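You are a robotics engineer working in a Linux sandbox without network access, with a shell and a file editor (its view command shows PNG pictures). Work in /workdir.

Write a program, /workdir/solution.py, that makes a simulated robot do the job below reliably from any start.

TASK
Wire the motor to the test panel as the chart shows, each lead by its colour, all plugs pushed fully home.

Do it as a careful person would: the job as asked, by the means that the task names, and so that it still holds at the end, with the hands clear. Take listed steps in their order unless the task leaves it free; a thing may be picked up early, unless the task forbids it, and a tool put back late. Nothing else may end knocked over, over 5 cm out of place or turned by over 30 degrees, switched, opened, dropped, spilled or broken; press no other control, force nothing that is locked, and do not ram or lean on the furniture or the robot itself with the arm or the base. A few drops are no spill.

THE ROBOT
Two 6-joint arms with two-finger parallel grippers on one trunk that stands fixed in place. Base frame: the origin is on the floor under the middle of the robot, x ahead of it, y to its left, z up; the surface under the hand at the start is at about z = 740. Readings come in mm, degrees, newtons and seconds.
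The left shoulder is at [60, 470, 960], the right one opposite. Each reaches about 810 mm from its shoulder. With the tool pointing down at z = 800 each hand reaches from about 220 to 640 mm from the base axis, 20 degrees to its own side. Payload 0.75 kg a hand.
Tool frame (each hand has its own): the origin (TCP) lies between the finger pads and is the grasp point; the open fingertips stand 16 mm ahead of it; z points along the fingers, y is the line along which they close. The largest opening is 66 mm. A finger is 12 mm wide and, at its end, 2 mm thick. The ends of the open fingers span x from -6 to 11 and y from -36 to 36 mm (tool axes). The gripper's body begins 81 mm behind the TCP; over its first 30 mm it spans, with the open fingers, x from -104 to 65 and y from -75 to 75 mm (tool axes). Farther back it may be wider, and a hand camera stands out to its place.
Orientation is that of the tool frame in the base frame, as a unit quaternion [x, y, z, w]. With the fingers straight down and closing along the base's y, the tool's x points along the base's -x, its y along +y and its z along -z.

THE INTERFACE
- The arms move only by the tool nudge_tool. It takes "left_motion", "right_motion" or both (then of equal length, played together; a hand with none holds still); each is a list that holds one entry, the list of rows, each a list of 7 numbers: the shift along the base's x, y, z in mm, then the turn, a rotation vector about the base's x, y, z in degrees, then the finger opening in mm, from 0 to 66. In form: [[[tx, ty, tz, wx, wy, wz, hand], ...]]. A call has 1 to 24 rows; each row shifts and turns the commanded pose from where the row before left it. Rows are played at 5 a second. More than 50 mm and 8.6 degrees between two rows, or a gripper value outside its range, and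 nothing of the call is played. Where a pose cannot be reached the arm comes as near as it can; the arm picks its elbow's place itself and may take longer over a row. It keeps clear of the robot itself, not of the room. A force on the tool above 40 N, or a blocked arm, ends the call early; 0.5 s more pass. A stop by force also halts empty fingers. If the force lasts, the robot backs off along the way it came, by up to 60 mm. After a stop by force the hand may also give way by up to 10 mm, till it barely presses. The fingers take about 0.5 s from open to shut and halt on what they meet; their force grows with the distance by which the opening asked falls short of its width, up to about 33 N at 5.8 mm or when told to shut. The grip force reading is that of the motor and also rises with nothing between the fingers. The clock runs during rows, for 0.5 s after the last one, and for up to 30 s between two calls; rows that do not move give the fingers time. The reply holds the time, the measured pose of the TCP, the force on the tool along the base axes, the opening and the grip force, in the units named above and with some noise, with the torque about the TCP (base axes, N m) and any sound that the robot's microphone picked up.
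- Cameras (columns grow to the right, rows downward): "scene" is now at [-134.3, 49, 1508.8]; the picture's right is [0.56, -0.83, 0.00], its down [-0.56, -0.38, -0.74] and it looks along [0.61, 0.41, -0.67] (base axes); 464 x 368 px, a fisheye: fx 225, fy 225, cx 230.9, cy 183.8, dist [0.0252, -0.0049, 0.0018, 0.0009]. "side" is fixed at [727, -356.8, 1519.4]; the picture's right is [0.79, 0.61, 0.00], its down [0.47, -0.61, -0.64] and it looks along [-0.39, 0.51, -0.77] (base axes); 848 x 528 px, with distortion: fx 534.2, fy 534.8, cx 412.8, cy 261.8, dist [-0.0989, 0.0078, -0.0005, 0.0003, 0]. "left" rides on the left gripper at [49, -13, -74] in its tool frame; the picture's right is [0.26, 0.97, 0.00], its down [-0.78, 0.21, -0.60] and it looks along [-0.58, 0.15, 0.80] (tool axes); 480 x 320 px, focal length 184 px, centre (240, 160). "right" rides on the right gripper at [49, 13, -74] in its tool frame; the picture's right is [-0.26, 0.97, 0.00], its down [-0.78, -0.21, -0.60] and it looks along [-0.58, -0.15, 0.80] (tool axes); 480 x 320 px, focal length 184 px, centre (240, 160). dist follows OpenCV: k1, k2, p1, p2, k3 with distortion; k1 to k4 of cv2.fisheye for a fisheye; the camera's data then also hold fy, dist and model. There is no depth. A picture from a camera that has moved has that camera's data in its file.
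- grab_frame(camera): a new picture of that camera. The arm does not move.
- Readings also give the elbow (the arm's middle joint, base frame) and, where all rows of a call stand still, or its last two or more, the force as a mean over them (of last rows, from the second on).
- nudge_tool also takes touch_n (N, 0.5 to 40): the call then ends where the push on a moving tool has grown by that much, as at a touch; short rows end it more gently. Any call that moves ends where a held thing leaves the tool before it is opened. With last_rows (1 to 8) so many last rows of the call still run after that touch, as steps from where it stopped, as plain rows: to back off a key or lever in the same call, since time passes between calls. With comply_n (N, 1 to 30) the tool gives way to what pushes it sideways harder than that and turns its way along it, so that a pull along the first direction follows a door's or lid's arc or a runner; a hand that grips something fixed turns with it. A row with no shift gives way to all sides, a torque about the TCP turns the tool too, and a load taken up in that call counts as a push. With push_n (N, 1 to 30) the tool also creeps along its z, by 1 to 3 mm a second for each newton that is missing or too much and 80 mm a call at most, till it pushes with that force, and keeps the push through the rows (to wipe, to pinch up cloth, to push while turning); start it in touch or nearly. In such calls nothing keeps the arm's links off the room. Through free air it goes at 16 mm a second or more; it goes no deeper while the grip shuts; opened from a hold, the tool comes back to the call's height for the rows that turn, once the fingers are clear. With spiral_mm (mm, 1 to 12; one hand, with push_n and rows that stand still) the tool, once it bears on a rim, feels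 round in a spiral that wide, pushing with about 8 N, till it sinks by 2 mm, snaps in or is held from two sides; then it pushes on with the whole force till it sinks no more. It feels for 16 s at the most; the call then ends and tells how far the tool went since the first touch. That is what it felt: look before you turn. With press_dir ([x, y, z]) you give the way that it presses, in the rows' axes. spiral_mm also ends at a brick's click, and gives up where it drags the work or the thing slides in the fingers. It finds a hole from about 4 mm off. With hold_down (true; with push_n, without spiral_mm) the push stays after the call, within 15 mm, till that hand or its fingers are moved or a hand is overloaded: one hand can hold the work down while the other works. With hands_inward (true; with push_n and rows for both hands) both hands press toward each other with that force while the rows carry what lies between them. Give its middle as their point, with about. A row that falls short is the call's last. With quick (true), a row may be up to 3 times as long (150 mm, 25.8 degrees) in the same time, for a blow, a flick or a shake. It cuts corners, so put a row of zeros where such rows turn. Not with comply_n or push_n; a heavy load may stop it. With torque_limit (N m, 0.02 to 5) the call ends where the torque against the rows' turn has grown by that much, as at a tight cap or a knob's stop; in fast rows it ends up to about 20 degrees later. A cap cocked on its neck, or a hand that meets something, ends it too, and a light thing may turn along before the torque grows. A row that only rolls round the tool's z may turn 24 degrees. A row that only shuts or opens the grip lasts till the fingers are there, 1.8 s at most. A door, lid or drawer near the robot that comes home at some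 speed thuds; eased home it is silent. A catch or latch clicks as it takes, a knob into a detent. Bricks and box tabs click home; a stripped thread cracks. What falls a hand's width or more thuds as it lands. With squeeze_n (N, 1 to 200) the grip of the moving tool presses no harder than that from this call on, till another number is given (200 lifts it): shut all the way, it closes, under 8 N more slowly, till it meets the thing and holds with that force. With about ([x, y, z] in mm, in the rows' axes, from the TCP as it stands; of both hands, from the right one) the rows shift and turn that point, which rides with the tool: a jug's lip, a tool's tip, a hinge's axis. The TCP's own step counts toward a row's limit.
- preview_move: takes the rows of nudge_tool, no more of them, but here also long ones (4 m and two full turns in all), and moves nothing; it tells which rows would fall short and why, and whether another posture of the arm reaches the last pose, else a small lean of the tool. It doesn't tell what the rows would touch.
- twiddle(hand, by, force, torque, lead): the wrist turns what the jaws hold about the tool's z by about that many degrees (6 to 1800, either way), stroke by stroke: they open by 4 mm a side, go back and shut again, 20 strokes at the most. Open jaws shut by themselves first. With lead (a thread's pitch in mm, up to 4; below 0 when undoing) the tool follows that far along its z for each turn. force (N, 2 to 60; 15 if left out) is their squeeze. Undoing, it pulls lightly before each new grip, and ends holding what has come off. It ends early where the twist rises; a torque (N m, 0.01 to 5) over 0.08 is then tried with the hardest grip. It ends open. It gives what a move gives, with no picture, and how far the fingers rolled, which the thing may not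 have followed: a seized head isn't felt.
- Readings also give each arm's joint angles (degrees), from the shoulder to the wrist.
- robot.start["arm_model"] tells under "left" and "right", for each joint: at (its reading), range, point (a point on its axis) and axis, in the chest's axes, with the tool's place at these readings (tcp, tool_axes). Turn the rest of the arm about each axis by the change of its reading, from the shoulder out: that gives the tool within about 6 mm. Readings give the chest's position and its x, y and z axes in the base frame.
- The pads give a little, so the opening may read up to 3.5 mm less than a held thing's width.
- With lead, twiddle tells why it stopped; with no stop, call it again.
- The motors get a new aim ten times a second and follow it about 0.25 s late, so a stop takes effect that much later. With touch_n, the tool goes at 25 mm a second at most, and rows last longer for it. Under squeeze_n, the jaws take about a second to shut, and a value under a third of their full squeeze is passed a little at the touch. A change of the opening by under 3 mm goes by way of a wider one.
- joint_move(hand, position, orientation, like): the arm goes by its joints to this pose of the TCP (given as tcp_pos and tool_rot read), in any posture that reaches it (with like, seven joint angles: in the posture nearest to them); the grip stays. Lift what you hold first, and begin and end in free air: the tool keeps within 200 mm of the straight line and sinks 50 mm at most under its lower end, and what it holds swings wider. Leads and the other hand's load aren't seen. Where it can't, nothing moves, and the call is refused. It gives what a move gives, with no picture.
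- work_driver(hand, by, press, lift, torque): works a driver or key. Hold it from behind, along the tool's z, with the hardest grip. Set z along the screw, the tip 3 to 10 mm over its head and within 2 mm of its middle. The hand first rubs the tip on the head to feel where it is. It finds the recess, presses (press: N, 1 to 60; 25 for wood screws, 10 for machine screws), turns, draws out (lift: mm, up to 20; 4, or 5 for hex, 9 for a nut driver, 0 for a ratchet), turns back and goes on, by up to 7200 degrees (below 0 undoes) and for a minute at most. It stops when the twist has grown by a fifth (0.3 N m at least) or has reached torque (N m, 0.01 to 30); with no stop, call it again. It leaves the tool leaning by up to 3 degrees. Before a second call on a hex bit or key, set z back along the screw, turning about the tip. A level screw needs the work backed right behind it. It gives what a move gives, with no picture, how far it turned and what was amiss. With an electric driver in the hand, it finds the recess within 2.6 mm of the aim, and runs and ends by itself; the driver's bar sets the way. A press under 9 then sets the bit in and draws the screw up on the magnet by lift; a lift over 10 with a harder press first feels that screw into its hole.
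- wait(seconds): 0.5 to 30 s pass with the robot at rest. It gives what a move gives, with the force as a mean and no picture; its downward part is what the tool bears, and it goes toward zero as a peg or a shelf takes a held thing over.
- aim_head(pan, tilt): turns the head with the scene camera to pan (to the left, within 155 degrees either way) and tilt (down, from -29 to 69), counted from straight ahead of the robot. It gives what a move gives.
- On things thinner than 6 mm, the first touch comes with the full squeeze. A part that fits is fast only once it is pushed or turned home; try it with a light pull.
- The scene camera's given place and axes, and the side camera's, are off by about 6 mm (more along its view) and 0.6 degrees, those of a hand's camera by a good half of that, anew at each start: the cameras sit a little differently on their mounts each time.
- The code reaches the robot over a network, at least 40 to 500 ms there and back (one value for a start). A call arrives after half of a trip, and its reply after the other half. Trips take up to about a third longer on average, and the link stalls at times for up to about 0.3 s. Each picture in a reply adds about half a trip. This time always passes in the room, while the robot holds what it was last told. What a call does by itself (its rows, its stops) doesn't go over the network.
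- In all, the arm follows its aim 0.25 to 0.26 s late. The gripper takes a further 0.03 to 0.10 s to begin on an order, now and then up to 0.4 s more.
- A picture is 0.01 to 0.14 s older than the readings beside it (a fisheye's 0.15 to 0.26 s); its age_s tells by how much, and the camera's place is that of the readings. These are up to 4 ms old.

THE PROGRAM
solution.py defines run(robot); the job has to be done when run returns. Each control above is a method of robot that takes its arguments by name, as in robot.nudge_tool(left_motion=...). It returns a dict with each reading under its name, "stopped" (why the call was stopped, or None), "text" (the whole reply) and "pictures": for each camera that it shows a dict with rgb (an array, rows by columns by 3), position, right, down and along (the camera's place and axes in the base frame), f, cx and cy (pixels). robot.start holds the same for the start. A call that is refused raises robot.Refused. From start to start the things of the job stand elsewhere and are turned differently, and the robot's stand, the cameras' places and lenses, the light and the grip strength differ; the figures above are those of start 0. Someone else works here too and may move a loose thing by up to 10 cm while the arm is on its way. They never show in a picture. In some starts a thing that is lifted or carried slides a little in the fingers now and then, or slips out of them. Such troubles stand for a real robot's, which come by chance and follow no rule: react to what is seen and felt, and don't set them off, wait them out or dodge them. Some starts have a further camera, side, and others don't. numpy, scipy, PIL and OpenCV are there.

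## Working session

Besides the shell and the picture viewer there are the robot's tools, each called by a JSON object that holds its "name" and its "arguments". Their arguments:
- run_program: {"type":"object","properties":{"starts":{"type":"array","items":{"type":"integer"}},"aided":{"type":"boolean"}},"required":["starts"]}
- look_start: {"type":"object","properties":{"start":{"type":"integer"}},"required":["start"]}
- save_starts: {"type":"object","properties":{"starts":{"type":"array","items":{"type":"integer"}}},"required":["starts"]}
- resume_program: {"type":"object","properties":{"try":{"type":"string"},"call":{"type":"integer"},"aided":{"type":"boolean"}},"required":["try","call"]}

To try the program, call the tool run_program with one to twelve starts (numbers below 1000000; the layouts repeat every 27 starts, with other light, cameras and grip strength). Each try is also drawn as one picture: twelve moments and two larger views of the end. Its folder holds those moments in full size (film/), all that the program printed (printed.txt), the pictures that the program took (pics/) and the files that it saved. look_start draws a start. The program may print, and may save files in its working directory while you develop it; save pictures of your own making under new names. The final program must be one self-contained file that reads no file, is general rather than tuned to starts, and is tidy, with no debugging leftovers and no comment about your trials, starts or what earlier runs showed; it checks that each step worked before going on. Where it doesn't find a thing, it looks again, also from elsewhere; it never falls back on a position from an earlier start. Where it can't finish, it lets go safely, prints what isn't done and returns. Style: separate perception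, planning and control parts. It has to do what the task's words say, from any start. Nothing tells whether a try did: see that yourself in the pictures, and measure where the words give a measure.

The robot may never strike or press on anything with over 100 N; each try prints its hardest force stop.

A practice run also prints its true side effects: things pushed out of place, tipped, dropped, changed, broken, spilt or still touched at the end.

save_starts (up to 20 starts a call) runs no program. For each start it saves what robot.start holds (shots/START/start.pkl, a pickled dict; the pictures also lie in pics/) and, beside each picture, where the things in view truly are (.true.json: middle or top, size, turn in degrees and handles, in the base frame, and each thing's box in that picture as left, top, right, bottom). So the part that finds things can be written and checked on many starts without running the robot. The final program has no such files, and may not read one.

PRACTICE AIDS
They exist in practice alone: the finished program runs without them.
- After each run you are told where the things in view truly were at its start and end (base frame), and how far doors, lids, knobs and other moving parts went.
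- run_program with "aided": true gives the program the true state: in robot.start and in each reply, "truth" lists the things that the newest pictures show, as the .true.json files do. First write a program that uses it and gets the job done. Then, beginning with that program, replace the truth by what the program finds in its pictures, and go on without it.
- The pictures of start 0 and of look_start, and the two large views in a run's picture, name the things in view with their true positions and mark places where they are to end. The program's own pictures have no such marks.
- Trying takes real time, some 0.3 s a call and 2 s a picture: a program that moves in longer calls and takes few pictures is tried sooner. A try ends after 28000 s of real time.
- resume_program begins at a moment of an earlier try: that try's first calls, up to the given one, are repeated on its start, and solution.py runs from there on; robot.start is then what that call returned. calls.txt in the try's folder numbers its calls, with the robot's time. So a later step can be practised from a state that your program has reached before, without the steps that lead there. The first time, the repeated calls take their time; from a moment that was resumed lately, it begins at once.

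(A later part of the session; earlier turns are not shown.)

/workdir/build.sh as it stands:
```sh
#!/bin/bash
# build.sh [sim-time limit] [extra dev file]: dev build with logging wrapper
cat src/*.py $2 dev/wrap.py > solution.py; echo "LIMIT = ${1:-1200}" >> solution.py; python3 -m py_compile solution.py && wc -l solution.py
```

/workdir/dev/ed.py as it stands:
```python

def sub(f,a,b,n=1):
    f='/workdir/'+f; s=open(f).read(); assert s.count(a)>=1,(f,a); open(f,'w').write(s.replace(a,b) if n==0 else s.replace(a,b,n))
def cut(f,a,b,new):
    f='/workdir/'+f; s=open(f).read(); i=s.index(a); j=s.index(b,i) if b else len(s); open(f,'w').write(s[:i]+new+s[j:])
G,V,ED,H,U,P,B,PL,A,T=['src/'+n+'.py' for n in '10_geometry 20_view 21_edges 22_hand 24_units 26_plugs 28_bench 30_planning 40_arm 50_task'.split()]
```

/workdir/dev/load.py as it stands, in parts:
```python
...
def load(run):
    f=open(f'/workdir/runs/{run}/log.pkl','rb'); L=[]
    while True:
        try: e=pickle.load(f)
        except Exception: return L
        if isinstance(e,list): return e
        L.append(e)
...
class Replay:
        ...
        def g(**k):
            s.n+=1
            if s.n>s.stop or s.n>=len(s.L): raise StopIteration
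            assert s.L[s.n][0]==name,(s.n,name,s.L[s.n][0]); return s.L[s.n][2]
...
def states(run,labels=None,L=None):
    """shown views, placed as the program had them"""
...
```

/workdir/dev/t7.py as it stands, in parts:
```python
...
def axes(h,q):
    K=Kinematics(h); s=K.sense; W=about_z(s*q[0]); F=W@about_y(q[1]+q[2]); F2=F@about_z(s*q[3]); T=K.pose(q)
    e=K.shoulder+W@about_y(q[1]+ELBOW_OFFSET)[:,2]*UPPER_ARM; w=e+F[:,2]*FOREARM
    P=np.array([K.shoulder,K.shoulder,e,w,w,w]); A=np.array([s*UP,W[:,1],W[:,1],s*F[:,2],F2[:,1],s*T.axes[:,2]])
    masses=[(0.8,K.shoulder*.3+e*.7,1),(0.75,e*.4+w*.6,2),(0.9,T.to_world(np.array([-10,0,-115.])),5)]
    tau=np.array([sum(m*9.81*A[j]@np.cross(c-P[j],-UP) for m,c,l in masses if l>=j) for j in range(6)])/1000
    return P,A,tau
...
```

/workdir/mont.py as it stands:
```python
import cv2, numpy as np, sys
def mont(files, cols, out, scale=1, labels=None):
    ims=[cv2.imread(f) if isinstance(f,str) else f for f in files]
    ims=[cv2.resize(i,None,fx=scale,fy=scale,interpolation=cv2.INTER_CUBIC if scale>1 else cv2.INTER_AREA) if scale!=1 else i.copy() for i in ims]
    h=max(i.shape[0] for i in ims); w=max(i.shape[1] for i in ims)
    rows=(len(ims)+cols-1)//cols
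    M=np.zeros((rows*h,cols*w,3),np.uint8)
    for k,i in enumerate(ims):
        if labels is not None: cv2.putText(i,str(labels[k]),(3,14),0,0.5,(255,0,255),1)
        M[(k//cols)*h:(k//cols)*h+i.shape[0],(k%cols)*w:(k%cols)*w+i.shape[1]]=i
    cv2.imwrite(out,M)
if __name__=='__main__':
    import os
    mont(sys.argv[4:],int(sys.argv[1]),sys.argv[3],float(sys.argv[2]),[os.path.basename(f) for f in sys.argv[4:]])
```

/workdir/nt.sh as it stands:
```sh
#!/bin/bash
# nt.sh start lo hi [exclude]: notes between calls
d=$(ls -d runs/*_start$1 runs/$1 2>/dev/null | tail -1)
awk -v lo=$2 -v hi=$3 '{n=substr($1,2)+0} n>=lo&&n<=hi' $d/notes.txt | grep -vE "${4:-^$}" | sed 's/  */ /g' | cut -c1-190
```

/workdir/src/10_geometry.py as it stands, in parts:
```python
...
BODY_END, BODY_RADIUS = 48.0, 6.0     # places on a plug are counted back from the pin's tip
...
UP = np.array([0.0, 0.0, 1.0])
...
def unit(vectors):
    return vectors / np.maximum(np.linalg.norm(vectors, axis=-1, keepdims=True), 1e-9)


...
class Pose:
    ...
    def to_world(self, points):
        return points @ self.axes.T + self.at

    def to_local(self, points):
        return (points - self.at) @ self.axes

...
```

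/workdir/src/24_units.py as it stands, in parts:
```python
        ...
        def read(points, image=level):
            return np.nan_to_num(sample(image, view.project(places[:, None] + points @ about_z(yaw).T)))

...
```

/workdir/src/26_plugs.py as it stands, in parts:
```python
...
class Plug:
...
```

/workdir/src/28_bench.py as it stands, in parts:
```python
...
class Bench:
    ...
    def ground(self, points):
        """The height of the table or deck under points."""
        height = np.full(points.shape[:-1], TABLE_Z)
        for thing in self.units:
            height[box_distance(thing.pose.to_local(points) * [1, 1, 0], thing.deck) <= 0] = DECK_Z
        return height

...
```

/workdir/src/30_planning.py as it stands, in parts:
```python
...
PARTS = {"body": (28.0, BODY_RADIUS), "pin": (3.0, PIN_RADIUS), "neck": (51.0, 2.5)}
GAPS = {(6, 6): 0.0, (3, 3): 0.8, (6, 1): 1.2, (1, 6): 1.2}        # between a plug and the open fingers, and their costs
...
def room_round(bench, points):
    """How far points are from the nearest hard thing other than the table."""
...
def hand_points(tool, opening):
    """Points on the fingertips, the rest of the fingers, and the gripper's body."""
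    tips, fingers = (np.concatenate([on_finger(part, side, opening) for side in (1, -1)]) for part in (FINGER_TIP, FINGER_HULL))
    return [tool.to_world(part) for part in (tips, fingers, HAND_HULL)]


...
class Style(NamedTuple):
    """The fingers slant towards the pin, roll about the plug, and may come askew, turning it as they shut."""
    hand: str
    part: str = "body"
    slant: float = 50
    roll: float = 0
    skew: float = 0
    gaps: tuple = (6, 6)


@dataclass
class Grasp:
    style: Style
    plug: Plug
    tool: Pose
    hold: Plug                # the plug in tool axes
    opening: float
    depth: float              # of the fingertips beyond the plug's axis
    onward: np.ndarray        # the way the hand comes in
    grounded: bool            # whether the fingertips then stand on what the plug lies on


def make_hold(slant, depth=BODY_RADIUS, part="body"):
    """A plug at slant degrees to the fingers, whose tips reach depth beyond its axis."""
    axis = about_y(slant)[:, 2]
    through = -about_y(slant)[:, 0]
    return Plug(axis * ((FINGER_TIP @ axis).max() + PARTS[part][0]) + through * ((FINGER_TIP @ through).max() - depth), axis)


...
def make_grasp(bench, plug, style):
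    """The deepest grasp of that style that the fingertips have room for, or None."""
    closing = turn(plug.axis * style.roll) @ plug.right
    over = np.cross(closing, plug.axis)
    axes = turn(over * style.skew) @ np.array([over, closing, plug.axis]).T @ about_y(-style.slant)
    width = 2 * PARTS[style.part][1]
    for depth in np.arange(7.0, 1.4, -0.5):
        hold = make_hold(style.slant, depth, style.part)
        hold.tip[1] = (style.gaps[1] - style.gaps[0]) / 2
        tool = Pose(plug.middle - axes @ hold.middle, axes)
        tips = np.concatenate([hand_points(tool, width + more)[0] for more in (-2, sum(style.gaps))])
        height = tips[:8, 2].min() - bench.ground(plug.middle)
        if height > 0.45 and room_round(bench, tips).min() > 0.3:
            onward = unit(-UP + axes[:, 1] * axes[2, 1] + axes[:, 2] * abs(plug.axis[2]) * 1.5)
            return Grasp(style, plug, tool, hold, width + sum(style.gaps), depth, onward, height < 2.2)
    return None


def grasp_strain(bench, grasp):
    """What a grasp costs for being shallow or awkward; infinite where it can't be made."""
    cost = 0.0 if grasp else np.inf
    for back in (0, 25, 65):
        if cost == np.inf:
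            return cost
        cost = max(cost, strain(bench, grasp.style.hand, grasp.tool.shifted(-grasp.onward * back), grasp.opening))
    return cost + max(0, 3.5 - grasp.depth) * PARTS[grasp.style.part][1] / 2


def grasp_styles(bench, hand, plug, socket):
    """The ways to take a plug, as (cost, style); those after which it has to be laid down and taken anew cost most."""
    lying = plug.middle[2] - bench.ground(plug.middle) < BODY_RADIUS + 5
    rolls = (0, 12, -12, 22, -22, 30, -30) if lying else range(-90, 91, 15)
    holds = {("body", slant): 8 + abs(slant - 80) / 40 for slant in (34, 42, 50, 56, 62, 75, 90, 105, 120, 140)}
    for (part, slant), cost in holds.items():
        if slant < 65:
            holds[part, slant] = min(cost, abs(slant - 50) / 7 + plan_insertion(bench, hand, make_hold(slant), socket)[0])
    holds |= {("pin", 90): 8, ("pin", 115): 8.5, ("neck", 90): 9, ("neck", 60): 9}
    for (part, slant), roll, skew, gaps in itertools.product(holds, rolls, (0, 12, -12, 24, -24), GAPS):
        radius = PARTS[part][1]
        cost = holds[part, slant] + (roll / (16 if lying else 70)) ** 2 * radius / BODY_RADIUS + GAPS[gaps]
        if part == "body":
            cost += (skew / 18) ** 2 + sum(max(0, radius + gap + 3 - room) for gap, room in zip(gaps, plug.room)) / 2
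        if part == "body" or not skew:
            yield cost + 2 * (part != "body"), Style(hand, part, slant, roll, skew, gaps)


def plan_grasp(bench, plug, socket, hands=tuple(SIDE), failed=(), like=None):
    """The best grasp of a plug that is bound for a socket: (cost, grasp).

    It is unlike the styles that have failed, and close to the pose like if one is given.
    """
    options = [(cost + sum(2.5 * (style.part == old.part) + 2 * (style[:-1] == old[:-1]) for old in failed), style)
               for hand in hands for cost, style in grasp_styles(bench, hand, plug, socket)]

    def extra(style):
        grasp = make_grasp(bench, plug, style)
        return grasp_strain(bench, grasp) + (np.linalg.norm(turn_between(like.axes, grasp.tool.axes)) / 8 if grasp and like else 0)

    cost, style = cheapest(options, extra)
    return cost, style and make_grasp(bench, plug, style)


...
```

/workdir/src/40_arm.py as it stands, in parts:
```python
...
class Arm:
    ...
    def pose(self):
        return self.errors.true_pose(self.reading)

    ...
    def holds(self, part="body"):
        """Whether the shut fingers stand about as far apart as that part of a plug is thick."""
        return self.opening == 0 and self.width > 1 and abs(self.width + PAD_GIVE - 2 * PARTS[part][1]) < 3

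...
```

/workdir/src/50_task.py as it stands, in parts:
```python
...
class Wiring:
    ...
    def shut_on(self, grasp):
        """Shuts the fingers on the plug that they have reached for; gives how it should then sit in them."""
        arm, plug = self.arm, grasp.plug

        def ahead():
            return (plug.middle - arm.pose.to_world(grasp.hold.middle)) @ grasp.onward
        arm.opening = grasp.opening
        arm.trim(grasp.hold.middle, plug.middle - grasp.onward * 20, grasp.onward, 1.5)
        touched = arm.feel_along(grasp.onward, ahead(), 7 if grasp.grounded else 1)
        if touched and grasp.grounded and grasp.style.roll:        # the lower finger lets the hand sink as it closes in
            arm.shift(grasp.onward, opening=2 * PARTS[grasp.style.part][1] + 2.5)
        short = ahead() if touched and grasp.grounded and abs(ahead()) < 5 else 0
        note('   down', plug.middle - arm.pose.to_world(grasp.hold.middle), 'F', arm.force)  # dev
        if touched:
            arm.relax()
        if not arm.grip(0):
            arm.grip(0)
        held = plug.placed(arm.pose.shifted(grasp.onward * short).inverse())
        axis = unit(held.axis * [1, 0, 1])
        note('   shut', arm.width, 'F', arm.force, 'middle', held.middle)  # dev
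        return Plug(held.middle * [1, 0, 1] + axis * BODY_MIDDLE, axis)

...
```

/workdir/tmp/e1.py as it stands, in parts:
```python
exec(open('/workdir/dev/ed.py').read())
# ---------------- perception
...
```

View /workdir/tmp/a.png

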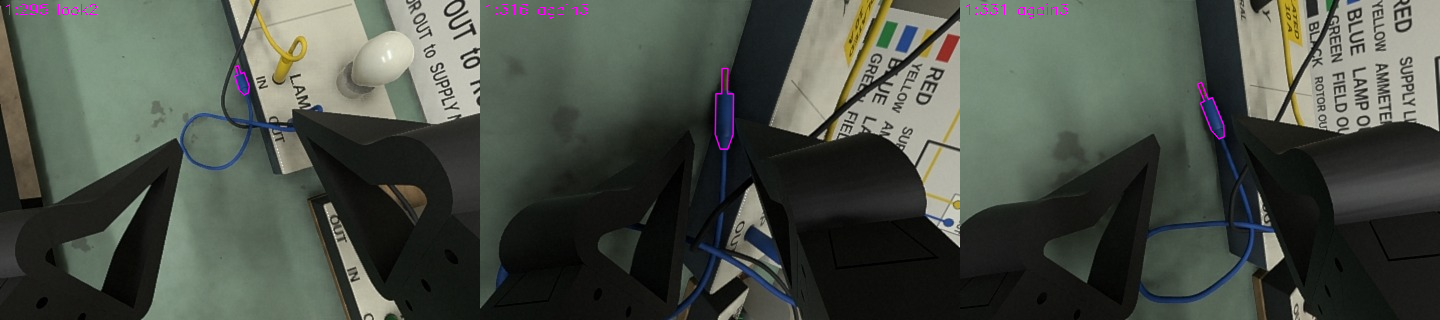

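```bash
cd /workdir && cat > tmp/e.py <<'EOF'
exec(open('/workdir/dev/ed.py').read())
sub(PL,'''    gaps: tuple = (6, 6)
''','''    gaps: tuple = (6, 6)

    @property
    def radius(self):
        return PARTS[self.part][1]

    @property
    def opening(self):
        return 2 * self.radius + sum(self.gaps)

    @property
    def span(self):
        """The opening that there must be room for; on its way to a thin part, a finger may slide down a wall."""
        return self.opening - 5 * (self.part != "body")
''')
sub(PL,'    opening: float\n','')
cut(PL,'    width = 2 * PARTS[style.part][1]','def grasp_strain','''    for depth in np.arange(7.0, 1.4, -0.5):
        hold = make_hold(style.slant, depth, style.part)
        hold.tip[1] = (style.gaps[1] - style.gaps[0]) / 2
        tool = Pose(plug.middle - axes @ hold.middle, axes)
        tips = np.concatenate([hand_points(tool, opening)[0] for opening in (2 * style.radius - 2, style.span)])
        height = tips[:8, 2].min() - bench.ground(plug.middle)
        if height > 0.45 and room_round(bench, tips).min() > 0.3:
            onward = unit(-UP + axes[:, 1] * axes[2, 1] * style.radius / BODY_RADIUS + axes[:, 2] * abs(plug.axis[2]) * 1.5)
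            return Grasp(style, plug, tool, hold, depth, onward, height < 2.2)
    return None


''')
sub(PL,'grasp.onward * back), grasp.opening))','grasp.onward * back), grasp.style.span))')
sub(PL,'PARTS[grasp.style.part][1] / 2','grasp.style.radius / 2')
cut(PL,'    for (part, slant), roll, skew, gaps in','def plan_grasp','''    walled = -2 * min(0, *room_round(bench, plug.middle + np.outer([10, -10], plug.right)))
    for (part, slant), roll, skew, gaps in itertools.product(holds, rolls, (0, 12, -12, 24, -24), GAPS):
        style = Style(hand, part, slant, roll, skew, gaps)
        cost = holds[part, slant] + (roll / (16 if lying else 70)) ** 2 * style.radius / BODY_RADIUS + GAPS[gaps]
        if part == "body":
            crowded = sum(max(0, BODY_RADIUS + gap + 3 - room) for gap, room in zip(gaps, plug.room))
            yield cost + (skew / 18) ** 2 + crowded / 2 + walled, style
        elif not skew:
            yield cost, style


''')
sub(PL,'{("pin", 90): 8, ("pin", 115): 8.5, ("neck", 90): 9, ("neck", 60): 9}','{("pin", 90): 10, ("pin", 115): 10.5, ("neck", 90): 11, ("neck", 60): 11}')
sub(T,'grasp.opening','grasp.style.opening',0)
sub(T,'2 * PARTS[grasp.style.part][1] + 2.5','2 * grasp.style.radius + 2.5')
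EOF
python3 tmp/e.py; cat > dev/t39.py <<'EOF'
exec(open('/workdir/dev/load.py').read())
for v in states('014_start1',['again']):
    if v.n in (300,331,373,397):
        b=v.bench; p=v.plugs[0]; t=time.time(); c,g=plan_grasp(b,p,'FIELD IN'); 
        print(v.n,b.panel.pose.to_local(p.middle),p.axis,'%.1f'%c,g and tuple(g.style),g and (g.depth,g.onward),'%.1fs'%(time.time()-t))
b.seated=set()
for y in (-200,0,200):
  for s in (1,-1):
    p=Plug(b.panel.pose.to_world(np.array([-31,y,-37.])),b.panel.pose.axes[:,1]*s); t=time.time(); c,g=plan_grasp(b,p,'FIELD IN'); print(y,s,'%.1f'%c,g and tuple(g.style),g and (g.depth,g.onward),'%.1fs'%(time.time()-t))
EOF
python3 dev/t39.py
```

```text
300 [ -31.67 -128.75  -29.58] [ 0.03  0.91 -0.41] 13.1 ('left', 'neck', 60, -60, 0, (6, 6)) (np.float64(3.0), array([ 0.49,  0.21, -0.85])) 9.1s
331 [ -31.65 -106.3   -33.92] [-0.07  0.96 -0.28] 16.3 ('left', 'neck', 90, -30, 0, (1, 6)) (np.float64(3.0), array([ 0.29, -0.03, -0.96])) 5.7s
373 [ -31.5  -106.72  -34.17] [-0.08  0.96 -0.27] 16.8 ('left', 'neck', 90, -30, 0, (1, 6)) (np.float64(2.5), array([ 0.29, -0.03, -0.96])) 6.1s
397 [ -31.57 -107.17  -34.05] [-0.07  0.96 -0.27] 16.3 ('left', 'neck', 90, -30, 0, (1, 6)) (np.float64(3.0), array([ 0.29, -0.03, -0.96])) 5.8s
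-200 1 11.0 ('right', 'neck', 60, 0, 0, (6, 6)) (np.float64(5.5), array([ 0.,  0., -1.])) 0.6s
-200 -1 13.1 ('left', 'pin', 90, 22, 0, (6, 1)) (np.float64(3.5), array([ 0.12, -0.  , -0.99])) 1.8s
0 1 12.8 ('left', 'pin', 90, -22, 0, (1, 6)) (np.float64(3.5), array([ 0.12, -0.  , -0.99])) 1.7s
0 -1 13.4 ('left', 'pin', 90, 22, 0, (6, 1)) (np.float64(3.5), array([ 0.12, -0.  , -0.99])) 2.0s
200 1 16.1 ('left', 'neck', 60, -30, 0, (1, 6)) (np.float64(2.5), array([ 0.2 , -0.  , -0.98])) 2.6s
200 -1 11.0 ('left', 'neck', 60, 0, 0, (6, 6)) (np.float64(5.5), array([-0.,  0., -1.])) 0.5s
```

```bash
cd /workdir && ./build.sh 1300 && timeout 500 python3 dev/smoke.py 012_start1 150 2>&1 | tail -12; tail -5 tmp/smoke/notes.txt | cut -c1-150
```

```text
2005 solution.py
Not done: no yellow plug is in AMMETER OUT; no red plug is in SUPPLY LIVE; no black plug is in SUPPLY NEUTRAL; no yellow plug is in LAMP IN; no blue plug is in LAMP OUT; no black plug is in ROTOR OUT; no green plug is in ROTOR IN; no green plug is in FIELD OUT; no blue plug is in FIELD IN.
['FAILED red@81', 'FAILED red@111', 'PRESS AMMETER IN@121', 'REGRIP @129'] wall 40 cpu 40
[127 185s]    move [ 0.  0. 16.  0.] at [ -3.5   4.1 -14.7] F [-0.  -0.1 -0.3] true [410. 439. 746.] 90 
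[128 186s]    move [ 1.8 -2.1 16.   0. ] at [-2.4  3.4 -1.8] F [-0.  -0.1 -0.3] true [410. 439. 746.] 90 
[129 187s] REGRIP  10.4 [42.2  3.9 41.1] true [410. 439. 746.] 90
[130 188s]    move [-0.   0.  18.5  3. ] at [ -0.3   1.1 -20.4] F [-0.  -0.1 -0.3] true [410. 439. 746.] 90 
[131 190s]    move [ 0.1 -0.4 22.9  3. ] at [  3.   -2.6 -27. ] F [-0.  -0.1 -0.3] true [410. 439. 746.] 90 
```

{"name": "run_program", "arguments": {"starts": [8,9,10,11,12,13,14,15,16,17], "aided": true}}

```text
start 8: the program ran to its end; ended at 705 s after 428 calls; force stops 0; side effects: none; picture: runs/015_start8/film.png
truly, at the start (base frame, mm): red test lead middle [461.0, 119.0, 743.0]; red plug middle [462.0, 211.0, 746.0], turned 164.0 degrees; red plug middle [505.0, 201.0, 746.0], turned -9.0 degrees; yellow test lead middle [368.0, 94.0, 742.0]; yellow plug middle [309.0, 217.0, 746.0], turned -165.0 degrees; yellow plug middle [351.0, 230.0, 746.0], turned 17.0 degrees; blue test lead middle [497.0, -226.0, 742.0]; blue plug middle [448.0, -121.0, 746.0], turned -155.0 degrees; blue plug middle [488.0, -102.0, 746.0], turned -155.0 degrees; green test lead middle [431.0, -226.0, 743.0]; green plug middle [420.0, -308.0, 746.0], turned 8.0 degrees; green plug middle [464.0, -302.0, 746.0], turned -173.0 degrees; black test lead middle [307.0, -219.0, 742.0]; black plug middle [332.0, -349.0, 746.0], turned -160.0 degrees; black plug middle [373.0, -334.0, 746.0], turned 22.0 degrees; rewound motor middle [599.0, -334.0, 785.0], turned -95.0 degrees
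truly, at the end (base frame, mm): red test lead middle [542.0, 122.0, 819.0]; red plug middle [560.0, 205.0, 795.0], turned 47.0 degrees; red plug middle [560.0, 75.0, 795.0], turned -24.0 degrees; yellow test lead middle [561.0, 64.0, 833.0]; yellow plug middle [560.0, -100.0, 795.0], turned -60.0 degrees; yellow plug middle [560.0, 255.0, 795.0], turned -144.0 degrees; blue test lead middle [563.0, -292.0, 824.0]; blue plug middle [548.0, -399.0, 796.0], turned 7.0 degrees; blue plug middle [560.0, -150.0, 795.0], turned -27.0 degrees; green test lead middle [589.0, -330.0, 844.0]; green plug middle [556.0, -306.0, 796.0], turned -177.0 degrees; green plug middle [552.0, -355.0, 796.0], turned -123.0 degrees; black test lead middle [555.0, -114.0, 822.0]; black plug middle [560.0, -262.0, 795.0], turned 179.0 degrees; black plug middle [560.0, 25.0, 796.0], turned -155.0 degrees; green work sock middle [503.0, -651.0, 743.0], its own corners (two of the hem, then the upper outer ends) [[319.0, -598.0, 746.0], [500.0, -740.0, 742.0], [705.0, -647.0, 744.0], [669.0, -576.0, 747.0]], the middle of its top edge [476.0, -637.0, 743.0], 100% lying open
All ten plugs are home.
['MISSED red@73', 'FAILED red@97', 'FAILED red@116', 'FAILED yellow@383'] wall 861 cpu 88

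start 9: the program ran to its end; ended at 668 s after 369 calls; force stops 0; side effects: none; picture: runs/015_start9/film.png
truly, at the start (base frame, mm): red test lead middle [511.0, 169.0, 743.0]; red plug middle [481.0, 238.0, 746.0], turned -145.0 degrees; red plug middle [482.0, 258.0, 746.0], turned 52.0 degrees; yellow test lead middle [388.0, 110.0, 742.0]; yellow plug middle [322.0, 230.0, 746.0], turned -162.0 degrees; yellow plug middle [364.0, 245.0, 746.0], turned 21.0 degrees; blue test lead middle [483.0, -112.0, 745.0]; blue plug middle [441.0, 0.0, 746.0], turned -166.0 degrees; blue plug middle [484.0, 11.0, 746.0], turned -166.0 degrees; green test lead middle [479.0, -119.0, 743.0]; green plug middle [441.0, -192.0, 746.0], turned -10.0 degrees; green plug middle [484.0, -201.0, 746.0], turned -10.0 degrees; black test lead middle [295.0, -140.0, 742.0]; black plug middle [295.0, -272.0, 746.0], turned -171.0 degrees; black plug middle [339.0, -265.0, 746.0], turned 11.0 degrees; rewound motor middle [602.0, -214.0, 785.0], turned -87.0 degrees
truly, at the end (base frame, mm): red test lead middle [546.0, 238.0, 861.0]; red plug middle [560.0, 305.0, 795.0], turned 16.0 degrees; red plug middle [560.0, 175.0, 796.0], turned -30.0 degrees; yellow test lead middle [566.0, 163.0, 833.0]; yellow plug middle [560.0, 0.0, 795.0], turned -28.0 degrees; yellow plug middle [560.0, 355.0, 796.0], turned -176.0 degrees; blue test lead middle [540.0, -182.0, 799.0]; blue plug middle [561.0, -285.0, 795.0], turned -4.0 degrees; blue plug middle [560.0, -50.0, 795.0], turned -121.0 degrees; green test lead middle [588.0, -226.0, 850.0]; green plug middle [556.0, -191.0, 796.0], turned -170.0 degrees; green plug middle [559.0, -241.0, 796.0],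 turned -18.0 degrees; black test lead middle [551.0, -15.0, 817.0]; black plug middle [554.0, -147.0, 795.0], turned -174.0 degrees; black plug middle [560.0, 125.0, 796.0], turned -117.0 degrees; green work sock middle [503.0, -551.0, 743.0], its own corners (two of the hem, then the upper outer ends) [[319.0, -498.0, 746.0], [500.0, -640.0, 742.0], [705.0, -547.0, 744.0], [669.0, -476.0, 747.0]], the middle of its top edge [476.0, -537.0, 743.0], 100% lying open
All ten plugs are home.
['FAILED black@296'] wall 815 cpu 88

start 10: the program ran to its end; ended at 584 s after 370 calls; force stops 0; side effects: none; picture: runs/015_start10/film.png
truly, at the start (base frame, mm): red test lead middle [426.0, 128.0, 743.0]; red plug middle [390.0, 202.0, 746.0], turned 6.0 degrees; red plug middle [434.0, 199.0, 746.0], turned -3.0 degrees; yellow test lead middle [326.0, 86.0, 742.0]; yellow plug middle [302.0, 197.0, 746.0], turned -146.0 degrees; yellow plug middle [338.0, 221.0, 746.0], turned 35.0 degrees; blue test lead middle [345.0, -14.0, 742.0]; blue plug middle [384.0, 103.0, 746.0], turned 152.0 degrees; blue plug middle [422.0, 80.0, 746.0], turned 149.0 degrees; green test lead middle [445.0, -142.0, 743.0]; green plug middle [407.0, -215.0, 746.0], turned -11.0 degrees; green plug middle [449.0, -225.0, 746.0], turned 168.0 degrees; black test lead middle [324.0, -173.0, 742.0]; black plug middle [273.0, -295.0, 746.0], turned -10.0 degrees; black plug middle [314.0, -304.0, 746.0], turned -10.0 degrees; rewound motor middle [581.0, -274.0, 785.0], turned -83.0 degrees
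truly, at the end (base frame, mm): red test lead middle [539.0, 203.0, 846.0]; red plug middle [510.0, 255.0, 795.0], turned 14.0 degrees; red plug middle [510.0, 125.0, 795.0], turned -17.0 degrees; yellow test lead middle [506.0, 113.0, 821.0]; yellow plug middle [510.0, -50.0, 796.0], turned -29.0 degrees; yellow plug middle [510.0, 305.0, 795.0], turned -84.0 degrees; blue test lead middle [525.0, -226.0, 824.0]; blue plug middle [510.0, -100.0, 795.0], turned -28.0 degrees; blue plug middle [545.0, -348.0, 795.0], turned -149.0 degrees; green test lead middle [566.0, -281.0, 852.0]; green plug middle [539.0, -304.0, 796.0], turned 169.0 degrees; green plug middle [533.0, -255.0, 795.0], turned -150.0 degrees; black test lead middle [507.0, -96.0, 827.0]; black plug middle [528.0, -211.0, 796.0], turned -175.0 degrees; black plug middle [510.0, 75.0, 795.0], turned -160.0 degrees; green work sock middle [453.0, -601.0, 743.0], its own corners (two of the hem, then the upper outer ends) [[269.0, -548.0, 746.0], [450.0, -690.0, 742.0], [655.0, -597.0, 744.0], [619.0, -526.0, 747.0]], the middle of its top edge [426.0, -586.0, 743.0], 100% lying open
All ten plugs are home.
['FAILED yellow@320'] wall 731 cpu 69

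start 11: the program ran to its end; ended at 705 s after 435 calls; force stops 1, the hardest at 40 N; side effects: none; picture: runs/015_start11/film.png
truly, at the start (base frame, mm): red test lead middle [462.0, 275.0, 743.0]; red plug middle [440.0, 365.0, 746.0], turned 179.0 degrees; red plug middle [484.0, 365.0, 746.0], turned 3.0 degrees; yellow test lead middle [414.0, 200.0, 742.0]; yellow plug middle [345.0, 318.0, 746.0], turned -160.0 degrees; yellow plug middle [386.0, 334.0, 746.0], turned 22.0 degrees; blue test lead middle [363.0, -11.0, 744.0]; blue plug middle [316.0, 103.0, 746.0], turned 7.0 degrees; blue plug middle [360.0, 108.0, 746.0], turned -173.0 degrees; green test lead middle [451.0, 4.0, 743.0]; green plug middle [411.0, -68.0, 746.0], turned -13.0 degrees; green plug middle [454.0, -78.0, 746.0], turned 166.0 degrees; black test lead middle [346.0, 19.0, 742.0]; black plug middle [293.0, -87.0, 746.0], turned -173.0 degrees; black plug middle [337.0, -81.0, 746.0], turned -177.0 degrees; rewound motor middle [624.0, -122.0, 785.0], turned -78.0 degrees
truly, at the end (base frame, mm): red test lead middle [576.0, 340.0, 865.0]; red plug middle [560.0, 405.0, 795.0], turned 0.0 degrees; red plug middle [560.0, 275.0, 795.0], turned -8.0 degrees; yellow test lead middle [549.0, 262.0, 823.0]; yellow plug middle [560.0, 100.0, 795.0], turned -18.0 degrees; yellow plug middle [560.0, 455.0, 795.0], turned -175.0 degrees; blue test lead middle [569.0, -54.0, 813.0]; blue plug middle [562.0, 54.0, 796.0], turned -106.0 degrees; blue plug middle [595.0, -198.0, 796.0], turned -155.0 degrees; green test lead middle [614.0, -125.0, 836.0]; green plug middle [575.0, -107.0, 795.0], turned -159.0 degrees; green plug middle [586.0, -156.0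, 795.0], turned -127.0 degrees; black test lead middle [569.0, 68.0, 823.0]; black plug middle [566.0, -64.0, 795.0], turned -175.0 degrees; black plug middle [560.0, 225.0, 795.0], turned -174.0 degrees; green work sock middle [503.0, -451.0, 743.0], its own corners (two of the hem, then the upper outer ends) [[319.0, -398.0, 746.0], [500.0, -540.0, 742.0], [705.0, -447.0, 744.0], [669.0, -376.0, 747.0]], the middle of its top edge [477.0, -436.0, 743.0], 100% lying open
All ten plugs are home.
['FAILED green@106', 'FAILED blue@249', 'MISSED black@328', 'FAILED black@349', 'PRESS LAMP OUT@424', 'REGRIP @431'] wall 916 cpu 88

start 12: the program ran to its end; ended at 784 s after 381 calls; force stops 0; side effects: none; picture: runs/015_start12/film.png
truly, at the start (base frame, mm): red test lead middle [360.0, 305.0, 743.0]; red plug middle [311.0, 384.0, 746.0], turned -163.0 degrees; red plug middle [353.0, 398.0, 746.0], turned 21.0 degrees; yellow test lead middle [365.0, 170.0, 742.0]; yellow plug middle [265.0, 264.0, 746.0], turned -144.0 degrees; yellow plug middle [300.0, 291.0, 746.0], turned 38.0 degrees; blue test lead middle [286.0, -66.0, 742.0]; blue plug middle [337.0, 44.0, 746.0], turned 147.0 degrees; blue plug middle [374.0, 20.0, 746.0], turned 144.0 degrees; green test lead middle [405.0, -61.0, 743.0]; green plug middle [362.0, -130.0, 746.0], turned -18.0 degrees; green plug middle [403.0, -144.0, 746.0], turned 160.0 degrees; black test lead middle [222.0, -28.0, 743.0]; black plug middle [209.0, -164.0, 746.0], turned -176.0 degrees; black plug middle [257.0, -150.0, 749.0], turned -55.0 degrees; rewound motor middle [525.0, -171.0, 785.0], turned -102.0 degrees
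truly, at the end (base frame, mm): red test lead middle [489.0, 289.0, 850.0]; red plug middle [460.0, 355.0, 795.0], turned -46.0 degrees; red plug middle [460.0, 225.0, 795.0], turned -79.0 degrees; yellow test lead middle [446.0, 213.0, 821.0]; yellow plug middle [460.0, 50.0, 796.0], turned -26.0 degrees; yellow plug middle [460.0, 405.0, 795.0], turned 164.0 degrees; blue test lead middle [464.0, -82.0, 820.0]; blue plug middle [460.0, 0.0, 795.0], turned -13.0 degrees; blue plug middle [467.0, -229.0, 795.0], turned -54.0 degrees; green test lead middle [504.0, -172.0, 860.0]; green plug middle [476.0, -186.0, 796.0], turned 178.0 degrees; green plug middle [487.0, -137.0, 795.0], turned -160.0 degrees; black test lead middle [454.0, 30.0, 810.0]; black plug middle [496.0, -94.0, 795.0], turned 129.0 degrees; black plug middle [460.0, 175.0, 795.0], turned -130.0 degrees; green work sock middle [403.0, -501.0, 743.0], its own corners (two of the hem, then the upper outer ends) [[219.0, -448.0, 746.0], [400.0, -590.0, 742.0], [605.0, -497.0, 744.0], [569.0, -426.0, 747.0]], the middle of its top edge [377.0, -486.0, 743.0], 100% lying open
All ten plugs are home.
['FAILED blue@229', 'FAILED black@305'] wall 949 cpu 74

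start 13: the program ran to its end; ended at 702 s after 428 calls; force stops 0; side effects: none; picture: runs/015_start13/film.png
truly, at the start (base frame, mm): red test lead middle [326.0, 237.0, 743.0]; red plug middle [308.0, 329.0, 746.0], turned 177.0 degrees; red plug middle [352.0, 327.0, 746.0], turned 2.0 degrees; yellow test lead middle [326.0, 371.0, 742.0]; yellow plug middle [351.0, 462.0, 746.0], turned -159.0 degrees; yellow plug middle [392.0, 478.0, 746.0], turned 23.0 degrees; blue test lead middle [259.0, -24.0, 743.0]; blue plug middle [305.0, 91.0, 746.0], turned -135.0 degrees; blue plug middle [341.0, 65.0, 746.0], turned 101.0 degrees; green test lead middle [398.0, -38.0, 743.0]; green plug middle [343.0, -99.0, 746.0], turned -26.0 degrees; green plug middle [382.0, -119.0, 746.0], turned 153.0 degrees; black test lead middle [254.0, -28.0, 744.0]; black plug middle [203.0, -156.0, 746.0], turned -110.0 degrees; black plug middle [262.0, -155.0, 746.0], turned -18.0 degrees; rewound motor middle [498.0, -115.0, 785.0], turned -95.0 degrees
truly, at the end (base frame, mm): red test lead middle [474.0, 336.0, 863.0]; red plug middle [460.0, 275.0, 795.0], turned -8.0 degrees; red plug middle [460.0, 405.0, 795.0], turned -110.0 degrees; yellow test lead middle [437.0, 268.0, 824.0]; yellow plug middle [460.0, 455.0, 796.0], turned -63.0 degrees; yellow plug middle [460.0, 100.0, 795.0], turned -32.0 degrees; blue test lead middle [442.0, -80.0, 803.0]; blue plug middle [460.0, 50.0, 795.0], turned 180.0 degrees; blue plug middle [446.0, -179.0, 796.0], turned -145.0 degrees; green test lead middle [480.0, -119.0, 854.0]; green plug middle [450.0, -136.0, 795.0], turned 157.0 degrees; green plug middle [455.0, -86.0, 795.0], turned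 143.0 degrees; black test lead middle [514.0, 78.0, 820.0]; black plug middle [459.0, -42.0, 795.0], turned 162.0 degrees; black plug middle [460.0, 225.0, 795.0], turned 92.0 degrees; green work sock middle [403.0, -451.0, 743.0], its own corners (two of the hem, then the upper outer ends) [[219.0, -398.0, 746.0], [400.0, -540.0, 742.0], [605.0, -447.0, 744.0], [569.0, -376.0, 747.0]], the middle of its top edge [376.0, -436.0, 743.0], 100% lying open
All ten plugs are home.
['MISSED black@291', 'MISSED black@302', 'MISSED black@309', 'MISSED black@316', 'FAILED black@338', 'MISSED yellow@385'] wall 866 cpu 113

start 14: the program ran to its end; ended at 723 s after 391 calls; force stops 0; side effects: none; picture: runs/015_start14/film.png
truly, at the start (base frame, mm): red test lead middle [490.0, 101.0, 743.0]; red plug middle [428.0, 170.0, 746.0], turned -153.0 degrees; red plug middle [466.0, 191.0, 746.0], turned 35.0 degrees; yellow test lead middle [386.0, 169.0, 742.0]; yellow plug middle [421.0, 298.0, 746.0], turned 160.0 degrees; yellow plug middle [463.0, 285.0, 746.0], turned -17.0 degrees; blue test lead middle [501.0, -154.0, 761.0]; blue plug middle [486.0, -38.0, 746.0], turned 178.0 degrees; blue plug middle [529.0, -39.0, 746.0], turned 0.0 degrees; green test lead middle [447.0, -170.0, 744.0]; green plug middle [397.0, -236.0, 746.0], turned 159.0 degrees; green plug middle [437.0, -252.0, 746.0], turned 159.0 degrees; black test lead middle [435.0, -250.0, 742.0]; black plug middle [368.0, -364.0, 746.0], turned 159.0 degrees; black plug middle [409.0, -380.0, 746.0], turned -18.0 degrees; rewound motor middle [591.0, -254.0, 785.0], turned -86.0 degrees
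truly, at the end (base frame, mm): red test lead middle [562.0, 176.0, 817.0]; red plug middle [560.0, 125.0, 796.0], turned -23.0 degrees; red plug middle [560.0, 255.0, 795.0], turned -102.0 degrees; yellow test lead middle [554.0, 112.0, 826.0]; yellow plug middle [560.0, -50.0, 796.0], turned -32.0 degrees; yellow plug middle [560.0, 305.0, 795.0], turned 167.0 degrees; blue test lead middle [558.0, -222.0, 842.0]; blue plug middle [560.0, -100.0, 797.0], turned -4.0 degrees; green test lead middle [567.0, -233.0, 847.0]; green plug middle [544.0, -232.0, 796.0], turned -178.0 degrees; green plug middle [548.0, -282.0, 796.0], turned -87.0 degrees; black test lead middle [554.0, -49.0, 814.0]; black plug middle [541.0, -188.0, 795.0], turned -167.0 degrees; black plug middle [560.0, 75.0, 795.0], turned 19.0 degrees; rewound motor middle [591.0, -254.0, 785.0], turned -86.0 degrees; green work sock middle [503.0, -601.0, 743.0], its own corners (two of the hem, then the upper outer ends) [[319.0, -548.0, 746.0], [500.0, -690.0, 742.0], [705.0, -597.0, 744.0], [669.0, -526.0, 747.0]], the middle of its top edge [476.0, -587.0, 743.0], 100% lying open
All ten plugs are home.
['FAILED red@77', 'FAILED blue@252'] wall 822 cpu 69

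start 15: the program ran to its end; ended at 625 s after 397 calls; force stops 0; side effects: none; picture: runs/015_start15/film.png
truly, at the start (base frame, mm): red test lead middle [399.0, 299.0, 743.0]; red plug middle [415.0, 391.0, 746.0], turned 152.0 degrees; red plug middle [455.0, 373.0, 746.0], turned 147.0 degrees; yellow test lead middle [270.0, 175.0, 737.0]; yellow plug middle [298.0, 309.0, 746.0], turned -22.0 degrees; yellow plug middle [338.0, 292.0, 746.0], turned -22.0 degrees; blue test lead middle [459.0, 13.0, 742.0]; blue plug middle [384.0, 109.0, 746.0], turned -152.0 degrees; blue plug middle [422.0, 130.0, 746.0], turned -155.0 degrees; green test lead middle [460.0, -118.0, 743.0]; green plug middle [440.0, -199.0, 746.0], turned 2.0 degrees; green plug middle [484.0, -198.0, 746.0], turned -179.0 degrees; black test lead middle [277.0, -14.0, 740.0]; black plug middle [327.0, -136.0, 746.0], turned -148.0 degrees; black plug middle [364.0, -113.0, 746.0], turned -148.0 degrees; rewound motor middle [603.0, -190.0, 785.0], turned -107.0 degrees
truly, at the end (base frame, mm): red test lead middle [594.0, 288.0, 847.0]; red plug middle [560.0, 355.0, 795.0], turned -31.0 degrees; red plug middle [560.0, 225.0, 795.0], turned -82.0 degrees; yellow test lead middle [552.0, 212.0, 830.0]; yellow plug middle [560.0, 50.0, 797.0], turned 20.0 degrees; yellow plug middle [560.0, 405.0, 796.0], turned -157.0 degrees; blue test lead middle [566.0, -128.0, 824.0]; blue plug middle [560.0, 0.0, 795.0], turned -3.0 degrees; blue plug middle [540.0, -242.0, 795.0], turned -142.0 degrees; green test lead middle [583.0, -177.0, 863.0]; green plug middle [553.0, -200.0, 795.0], turned 176.0 degrees; green plug middle [567.0, -153.0, 796.0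], turned -164.0 degrees; black test lead middle [568.0, 32.0, 837.0]; black plug middle [580.0, -110.0, 795.0], turned 155.0 degrees; black plug middle [560.0, 175.0, 796.0], turned -63.0 degrees; green work sock middle [503.0, -501.0, 743.0], its own corners (two of the hem, then the upper outer ends) [[319.0, -448.0, 746.0], [500.0, -590.0, 742.0], [705.0, -497.0, 744.0], [669.0, -426.0, 747.0]], the middle of its top edge [476.0, -487.0, 743.0], 100% lying open
All ten plugs are home.
['FAILED blue@232', 'REGRIP @302', 'FAILED black@328'] wall 732 cpu 75

start 16: the program ran to its end; ended at 632 s after 358 calls; force stops 0; side effects: none; picture: runs/015_start16/film.png
truly, at the start (base frame, mm): red test lead middle [378.0, 210.0, 743.0]; red plug middle [418.0, 293.0, 746.0], turned 137.0 degrees; red plug middle [453.0, 265.0, 746.0], turned -48.0 degrees; yellow test lead middle [425.0, 255.0, 745.0]; yellow plug middle [360.0, 374.0, 746.0], turned -178.0 degrees; yellow plug middle [402.0, 387.0, 746.0], turned -163.0 degrees; blue test lead middle [385.0, -128.0, 748.0]; blue plug middle [411.0, 11.0, 746.0], turned -18.0 degrees; blue plug middle [466.0, -58.0, 749.0], turned -23.0 degrees; green test lead middle [430.0, -257.0, 743.0]; green plug middle [406.0, -337.0, 746.0], turned -1.0 degrees; green plug middle [450.0, -338.0, 746.0], turned 178.0 degrees; black test lead middle [428.0, -54.0, 742.0]; black plug middle [346.0, -169.0, 746.0], turned 157.0 degrees; black plug middle [399.0, -174.0, 746.0], turned 150.0 degrees; rewound motor middle [608.0, -212.0, 785.0], turned -104.0 degrees
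truly, at the end (base frame, mm): red test lead middle [562.0, 224.0, 818.0]; red plug middle [560.0, 175.0, 796.0], turned -17.0 degrees; yellow test lead middle [559.0, 167.0, 819.0]; yellow plug middle [560.0, 0.0, 796.0], turned -27.0 degrees; yellow plug middle [560.0, 355.0, 795.0], turned 163.0 degrees; blue test lead middle [582.0, -171.0, 848.0]; blue plug middle [560.0, -50.0, 795.0], turned 10.0 degrees; blue plug middle [547.0, -268.0, 795.0], turned -63.0 degrees; green test lead middle [597.0, -194.0, 841.0]; green plug middle [558.0, -225.0, 795.0], turned -176.0 degrees; green plug middle [570.0, -177.0, 795.0], turned 169.0 degrees; black test lead middle [582.0, 0.0, 831.0]; black plug middle [581.0, -134.0, 795.0], turned 170.0 degrees; black plug middle [560.0, 125.0, 795.0], turned -71.0 degrees; green work sock middle [503.0, -551.0, 743.0], its own corners (two of the hem, then the upper outer ends) [[319.0, -498.0, 746.0], [500.0, -640.0, 742.0], [705.0, -547.0, 744.0], [669.0, -476.0, 747.0]], the middle of its top edge [476.0, -537.0, 743.0], 100% lying open; green work sock middle [502.0, -696.0, 743.0], its own corners (two of the hem, then the upper outer ends) [[320.0, -637.0, 746.0], [496.0, -785.0, 742.0], [704.0, -699.0, 744.0], [670.0, -627.0, 747.0]], the middle of its top edge [476.0, -681.0, 743.0], 100% lying open
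All ten plugs are home.
['FAILED black@284'] wall 753 cpu 64

start 17: the program ran to its end; ended at 551 s after 340 calls; force stops 0; side effects: none; picture: runs/015_start17/film.png
truly, at the start (base frame, mm): red test lead middle [410.0, 168.0, 743.0]; red plug middle [429.0, 259.0, 746.0], turned 149.0 degrees; red plug middle [469.0, 240.0, 746.0], turned 147.0 degrees; yellow test lead middle [337.0, 69.0, 744.0]; yellow plug middle [313.0, 191.0, 746.0], turned -179.0 degrees; yellow plug middle [357.0, 192.0, 746.0], turned -178.0 degrees; blue test lead middle [400.0, -121.0, 742.0]; blue plug middle [328.0, -23.0, 746.0], turned 38.0 degrees; blue plug middle [367.0, -3.0, 746.0], turned 26.0 degrees; green test lead middle [455.0, -196.0, 744.0]; green plug middle [417.0, -270.0, 746.0], turned -19.0 degrees; green plug middle [460.0, -279.0, 746.0], turned -12.0 degrees; black test lead middle [355.0, -250.0, 742.0]; black plug middle [324.0, -378.0, 746.0], turned 176.0 degrees; black plug middle [368.0, -381.0, 746.0], turned -1.0 degrees; rewound motor middle [581.0, -263.0, 785.0], turned -94.0 degrees
truly, at the end (base frame, mm): red test lead middle [558.0, 173.0, 815.0]; red plug middle [560.0, 125.0, 795.0], turned -23.0 degrees; red plug middle [560.0, 255.0, 796.0], turned -117.0 degrees; yellow test lead middle [546.0, 111.0, 815.0]; yellow plug middle [560.0, -50.0, 796.0], turned -36.0 degrees; yellow plug middle [560.0, 305.0, 796.0], turned 160.0 degrees; blue test lead middle [549.0, -218.0, 823.0]; blue plug middle [560.0, -100.0, 795.0], turned -2.0 degrees; blue plug middle [531.0, -329.0, 796.0], turned -146.0 degrees; green test lead middle [560.0, -284.0, 838.0]; green plug middle [534.0, -285.0, 795.0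], turned 176.0 degrees; green plug middle [538.0, -235.0, 795.0], turned -166.0 degrees; black test lead middle [571.0, -42.0, 817.0]; black plug middle [540.0, -191.0, 795.0], turned -170.0 degrees; black plug middle [560.0, 75.0, 795.0], turned 37.0 degrees; green work sock middle [503.0, -601.0, 743.0], its own corners (two of the hem, then the upper outer ends) [[319.0, -548.0, 746.0], [500.0, -690.0, 742.0], [705.0, -597.0, 744.0], [669.0, -526.0, 747.0]], the middle of its top edge [476.0, -587.0, 743.0], 100% lying open
All ten plugs are home.
[] wall 640 cpu 49
```

```bash
cd /workdir && mkdir -p bak/s015 && cp src/* bak/s015/; grep -h "standing LAMP OUT" runs/015_start11/notes.txt runs/015_start14/notes.txt; grep -h "standing LAMP IN" runs/015_start15/notes.txt; ./nt.sh 015_start11 205 232 'fit|arrive|feel|pick|down|trim'; ./nt.sh 015_start11 424 440 'fit|arrive'; ./nt.sh 015_start15 281 312 'fit|arrive'
```

```text
[224 359s]    standing LAMP OUT rise 5.1 tilt 0 sc 0.69 true [560.  50. 800.] 0
[420 681s]    standing LAMP OUT rise -2.0 tilt 1 sc 0.41 true [560.  50. 800.] 1
[427 691s]    standing LAMP OUT rise 5.3 tilt 2 sc 0.56 true [560.  50. 800.] 1
[232 413s]    standing LAMP OUT rise 1.5 tilt 4 sc 0.60 true [ 560. -100.  797.] 0
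[383 703s]    standing LAMP OUT rise 1.2 tilt 2 sc 0.63 true [ 560. -100.  797.] 0
[307 480s]    standing LAMP IN rise 1.5 tilt 3 sc 0.68 true [560.  50. 797.] 1
[392 615s]    standing LAMP IN rise -2.0 tilt 4 sc 0.62 true [560.  50. 797.] 0
[208 332s] shut 10.5 F [ 9.6 9.5 -0.2] middle [ 4. -3.4 15.4]
[210 333s] hold w 10.5 tip [30.8 1.4 36.9] slant 56.4->51.8 along 1.3 across 3.0 sc 0.67 true [383. 88. 768.] tilt 90 err [-5.6 -3.9 1. ]
[210 333s] insert LAMP OUT 199.20864100786252
[214 342s] hold w 10.9 tip [31.9 0.6 36.7] slant 51.8->55.4 along 0.7 across -0.9 sc 0.58 true [562. 48. 822.] tilt 3 err [-3. -7.8 -1.7]
[214 342s] miss [0.4 2.9 8.4] tilt 3.7
[215 344s] move [ 0.8 0. -4. 0. ] at [ 2. 1.3 -0.8] F [-11.7 -9.3 -4.9] true [558. 49. 813.] 1 
[216 347s] move [ 0.3 -0.5 3. 0. ] at [ 0.8 -0.4 -1.4] F [10.9 7.2 4. ] true [558. 50. 812.] 1 
[217 348s] move [ 0.3 -0.4 7. 1. ] at [ 0.3 0.3 -5.1] F [7.7 6.9 5.1] true [559. 50. 809.] 1 
[218 351s] move [-0.1 -0.1 9.1 9.8] at [ 2.4 0.3 -12.5] F [-6.4 -5.4 9.7] true [558. 49. 802.] 5 
[219 353s] move [-1.1 -0.3 15. 14.4] at [ 2.5 0.7 -15.2] F [ 1.8 1.1 16. ] true [558. 49. 800.] 4 
[220 355s] move [-2.1 -0.6 17.7 20.8] at [ 5.4 1.2 -26. ] F [-1.8 -1.8 17.3] true [559. 49. 800.] 4 
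[221 356s] ! stopped in row 2 (right hand): the held thing left the tool; the commanded pose is now the measured one None []
[223 359s] PUSHED right blue LAMP OUT False
[224 359s] standing LAMP OUT rise 5.1 tilt 0 sc 0.69 true [560. 50. 800.] 0
[224 359s] HOME blue LAMP OUT
[226 364s] blue [406.7 95. 746. ] hd 152 dip -0 sc 0.61 bu 0.00 room 20 20 true [405. 104. 746.] tilt 90 err [-2.8 -6.6 0. ]
[226 364s] PICK blue FIELD IN ('left', 'body', 90, 0, 0, (6, 6)) 5.5 [406.7 95. 746. ]
[230 376s] blue [405.6 95.2 746. ] hd 151 dip -0 sc 0.65 bu 0.00 room 8 20 true [405. 104. 746.] tilt 90 err [-3.8 -6.4 0. ]
[424 686s] standing FIELD OUT rise -2.0 tilt 3 sc 0.61 true [ 586. -156. 795.] 0
[424 686s] standing FIELD IN rise -1.9 tilt 4 sc 0.61 true [ 595. -198. 796.] 1
[424 686s] PRESS LAMP OUT
[427 691s] standing LAMP OUT rise 5.3 tilt 2 sc 0.56 true [560. 50. 800.] 1
[429 696s] move [ 0. 0. 12.7 0. ] at [ 2.8 0.1 -12.4] F [ 9.3 -9. 4.9] true [561. 50. 800.] 3 
[430 697s] move [-1.4 -0.1 12.7 0. ] at [ 2.1 -0. -12.5] F [ 10.3 -10.9 5.1] true [561. 50. 800.] 3 
[431 698s] ! stopped in row 1 (left hand): the force on the tool passed its limit at 40 N (the readings are from after the stop); the commanded pose is now the measured one snap []
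[431 698s] REGRIP 12.9 [33.7 -6.4 32.9] true [563. 54. 796.] 11
[281 451s] move [ 0.8 0. -4. 0. ] at [ 0.9 -0.2 4.1] F [-1.8 2. 2. ] true [558. 51. 818.] 2 
[282 452s] move [0.8 0.1 3. 0. ] at [ 0.5 -0. -1.6] F [ 6.2 -4.5 2.4] true [558. 50. 813.] 2 
[283 454s] move [0.9 0.1 7. 1. ] at [-0.9 0.1 -5.9] F [ 2.3 -4. 3.7] true [559. 50. 808.] 2 
[284 455s] move [ 0.4 -0. 9.9 4.2] at [-0.8 -0.1 -7.4] F [-3. 0.3 6.1] true [559. 50. 807.] 2 
[285 456s] move [ 0.7 -0. 11.4 6.5] at [ -0.2 -0.3 -12.3] F [-3.6 2.3 6.7] true [558. 50. 802.] 4 
[286 457s] move [ 0.7 0.1 14.8 7.2] at [ -0.2 -0.3 -12.5] F [ 4.1 -3.3 12. ] true [558. 50. 802.] 4 
[287 459s] move [ 0.8 0.3 15. 12.4] at [ -0.2 -0.5 -14.1] F [-12.9 8.7 12.6] true [558. 50. 800.] 4 
[288 460s] move [ 0.9 0.5 16.6 13.1] at [ 0.2 -0.6 -14.2] F [-8.6 2.7 12.1] true [558. 50. 800.] 4 
[289 460s] move [ 0.8 0.7 16.7 12.6] at [ 0.8 -0.7 -14.1] F [-6.3 1.7 12.4] true [558. 50. 800.] 5 
[290 461s] move [ 0.5 1. 16.6 12.9] at [ 0.6 -0.8 -14.2] F [-7.1 3.5 13.7] true [558. 50. 800.] 5 
[291 462s] move [ 0.3 1.3 16.7 14.1] at [ 0.7 -0.7 -14.2] F [-0.9 -3.2 15.5] true [558. 50. 800.] 5 
[292 463s] move [ 0. 1.6 16.7 15.9] at [ 0.5 -0.7 -14.3] F [-1.9 -1.3 19. ] true [558. 50. 800.] 5 
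[293 465s] move [-0.2 1.9 16.8 19.4] at [ 0.5 -0.7 -14.5] F [-2.6 0.9 20.5] true [558. 50. 800.] 5 
[294 466s] move [-0.4 0.7 17. 20.9] at [ 0.2 -0.8 -15.5] F [-10.8 6.6 25. ] true [558. 50. 799.] 5 
[295 467s] move [-0.5 4. 18. 22. ] at [ 0.8 -1. -16. ] F [-4.5 -2.5 20. ] true [558. 50. 798.] 5 
[296 468s] move [-2.3 2.9 18.5 20.4] at [ 0.6 -0.8 -16.2] F [ 2.2 -4.3 22.1] true [558. 50. 798.] 5 
[297 469s] move [ 0.5 3. 18.7 22. ] at [ 0.4 -0.7 -16.7] F [-8. 3.8 22.1] true [558. 50. 797.] 5 
[300 472s] move [ 0. 0. 16. 0.] at [ 0.4 -0.8 -16.8] F [ 7.2 -5.3 3.2] true [560. 50. 797.] 0 
[301 474s] move [-0.2 0.4 16. 0. ] at [ 0.5 -0.3 -17.3] F [ 0.1 0. -0.5] true [560. 50. 797.] 0 
[302 474s] REGRIP 10.6 [29.4 -0.2 33.2] true [560. 50. 797.] 1
[303 477s] ! None snap []
[303 477s] move [ 0. -0. 18.5 3. ] at [ -0.1 -0. -16.8] F [-2.1 2.5 6.3] true [560. 50. 797.] 1 
[306 480s] PUSHED left yellow LAMP IN True
[307 480s] standing LAMP IN rise 1.5 tilt 3 sc 0.68 true [560. 50. 797.] 1
[307 480s] HOME yellow LAMP IN
[309 484s] black [ 375.5 -125.2 746. ] hd -158 dip -0 sc 0.53 bu 0.00 room 20 20 true [ 372. -129. 746.] tilt 90 err [-1.1 1.9 0. ]
[309 484s] PICK black SUPPLY NEUTRAL ('right', 'body', 75, 0, 0, (6, 6)) 5.5 [ 375.5 -125.2 746. ]
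```

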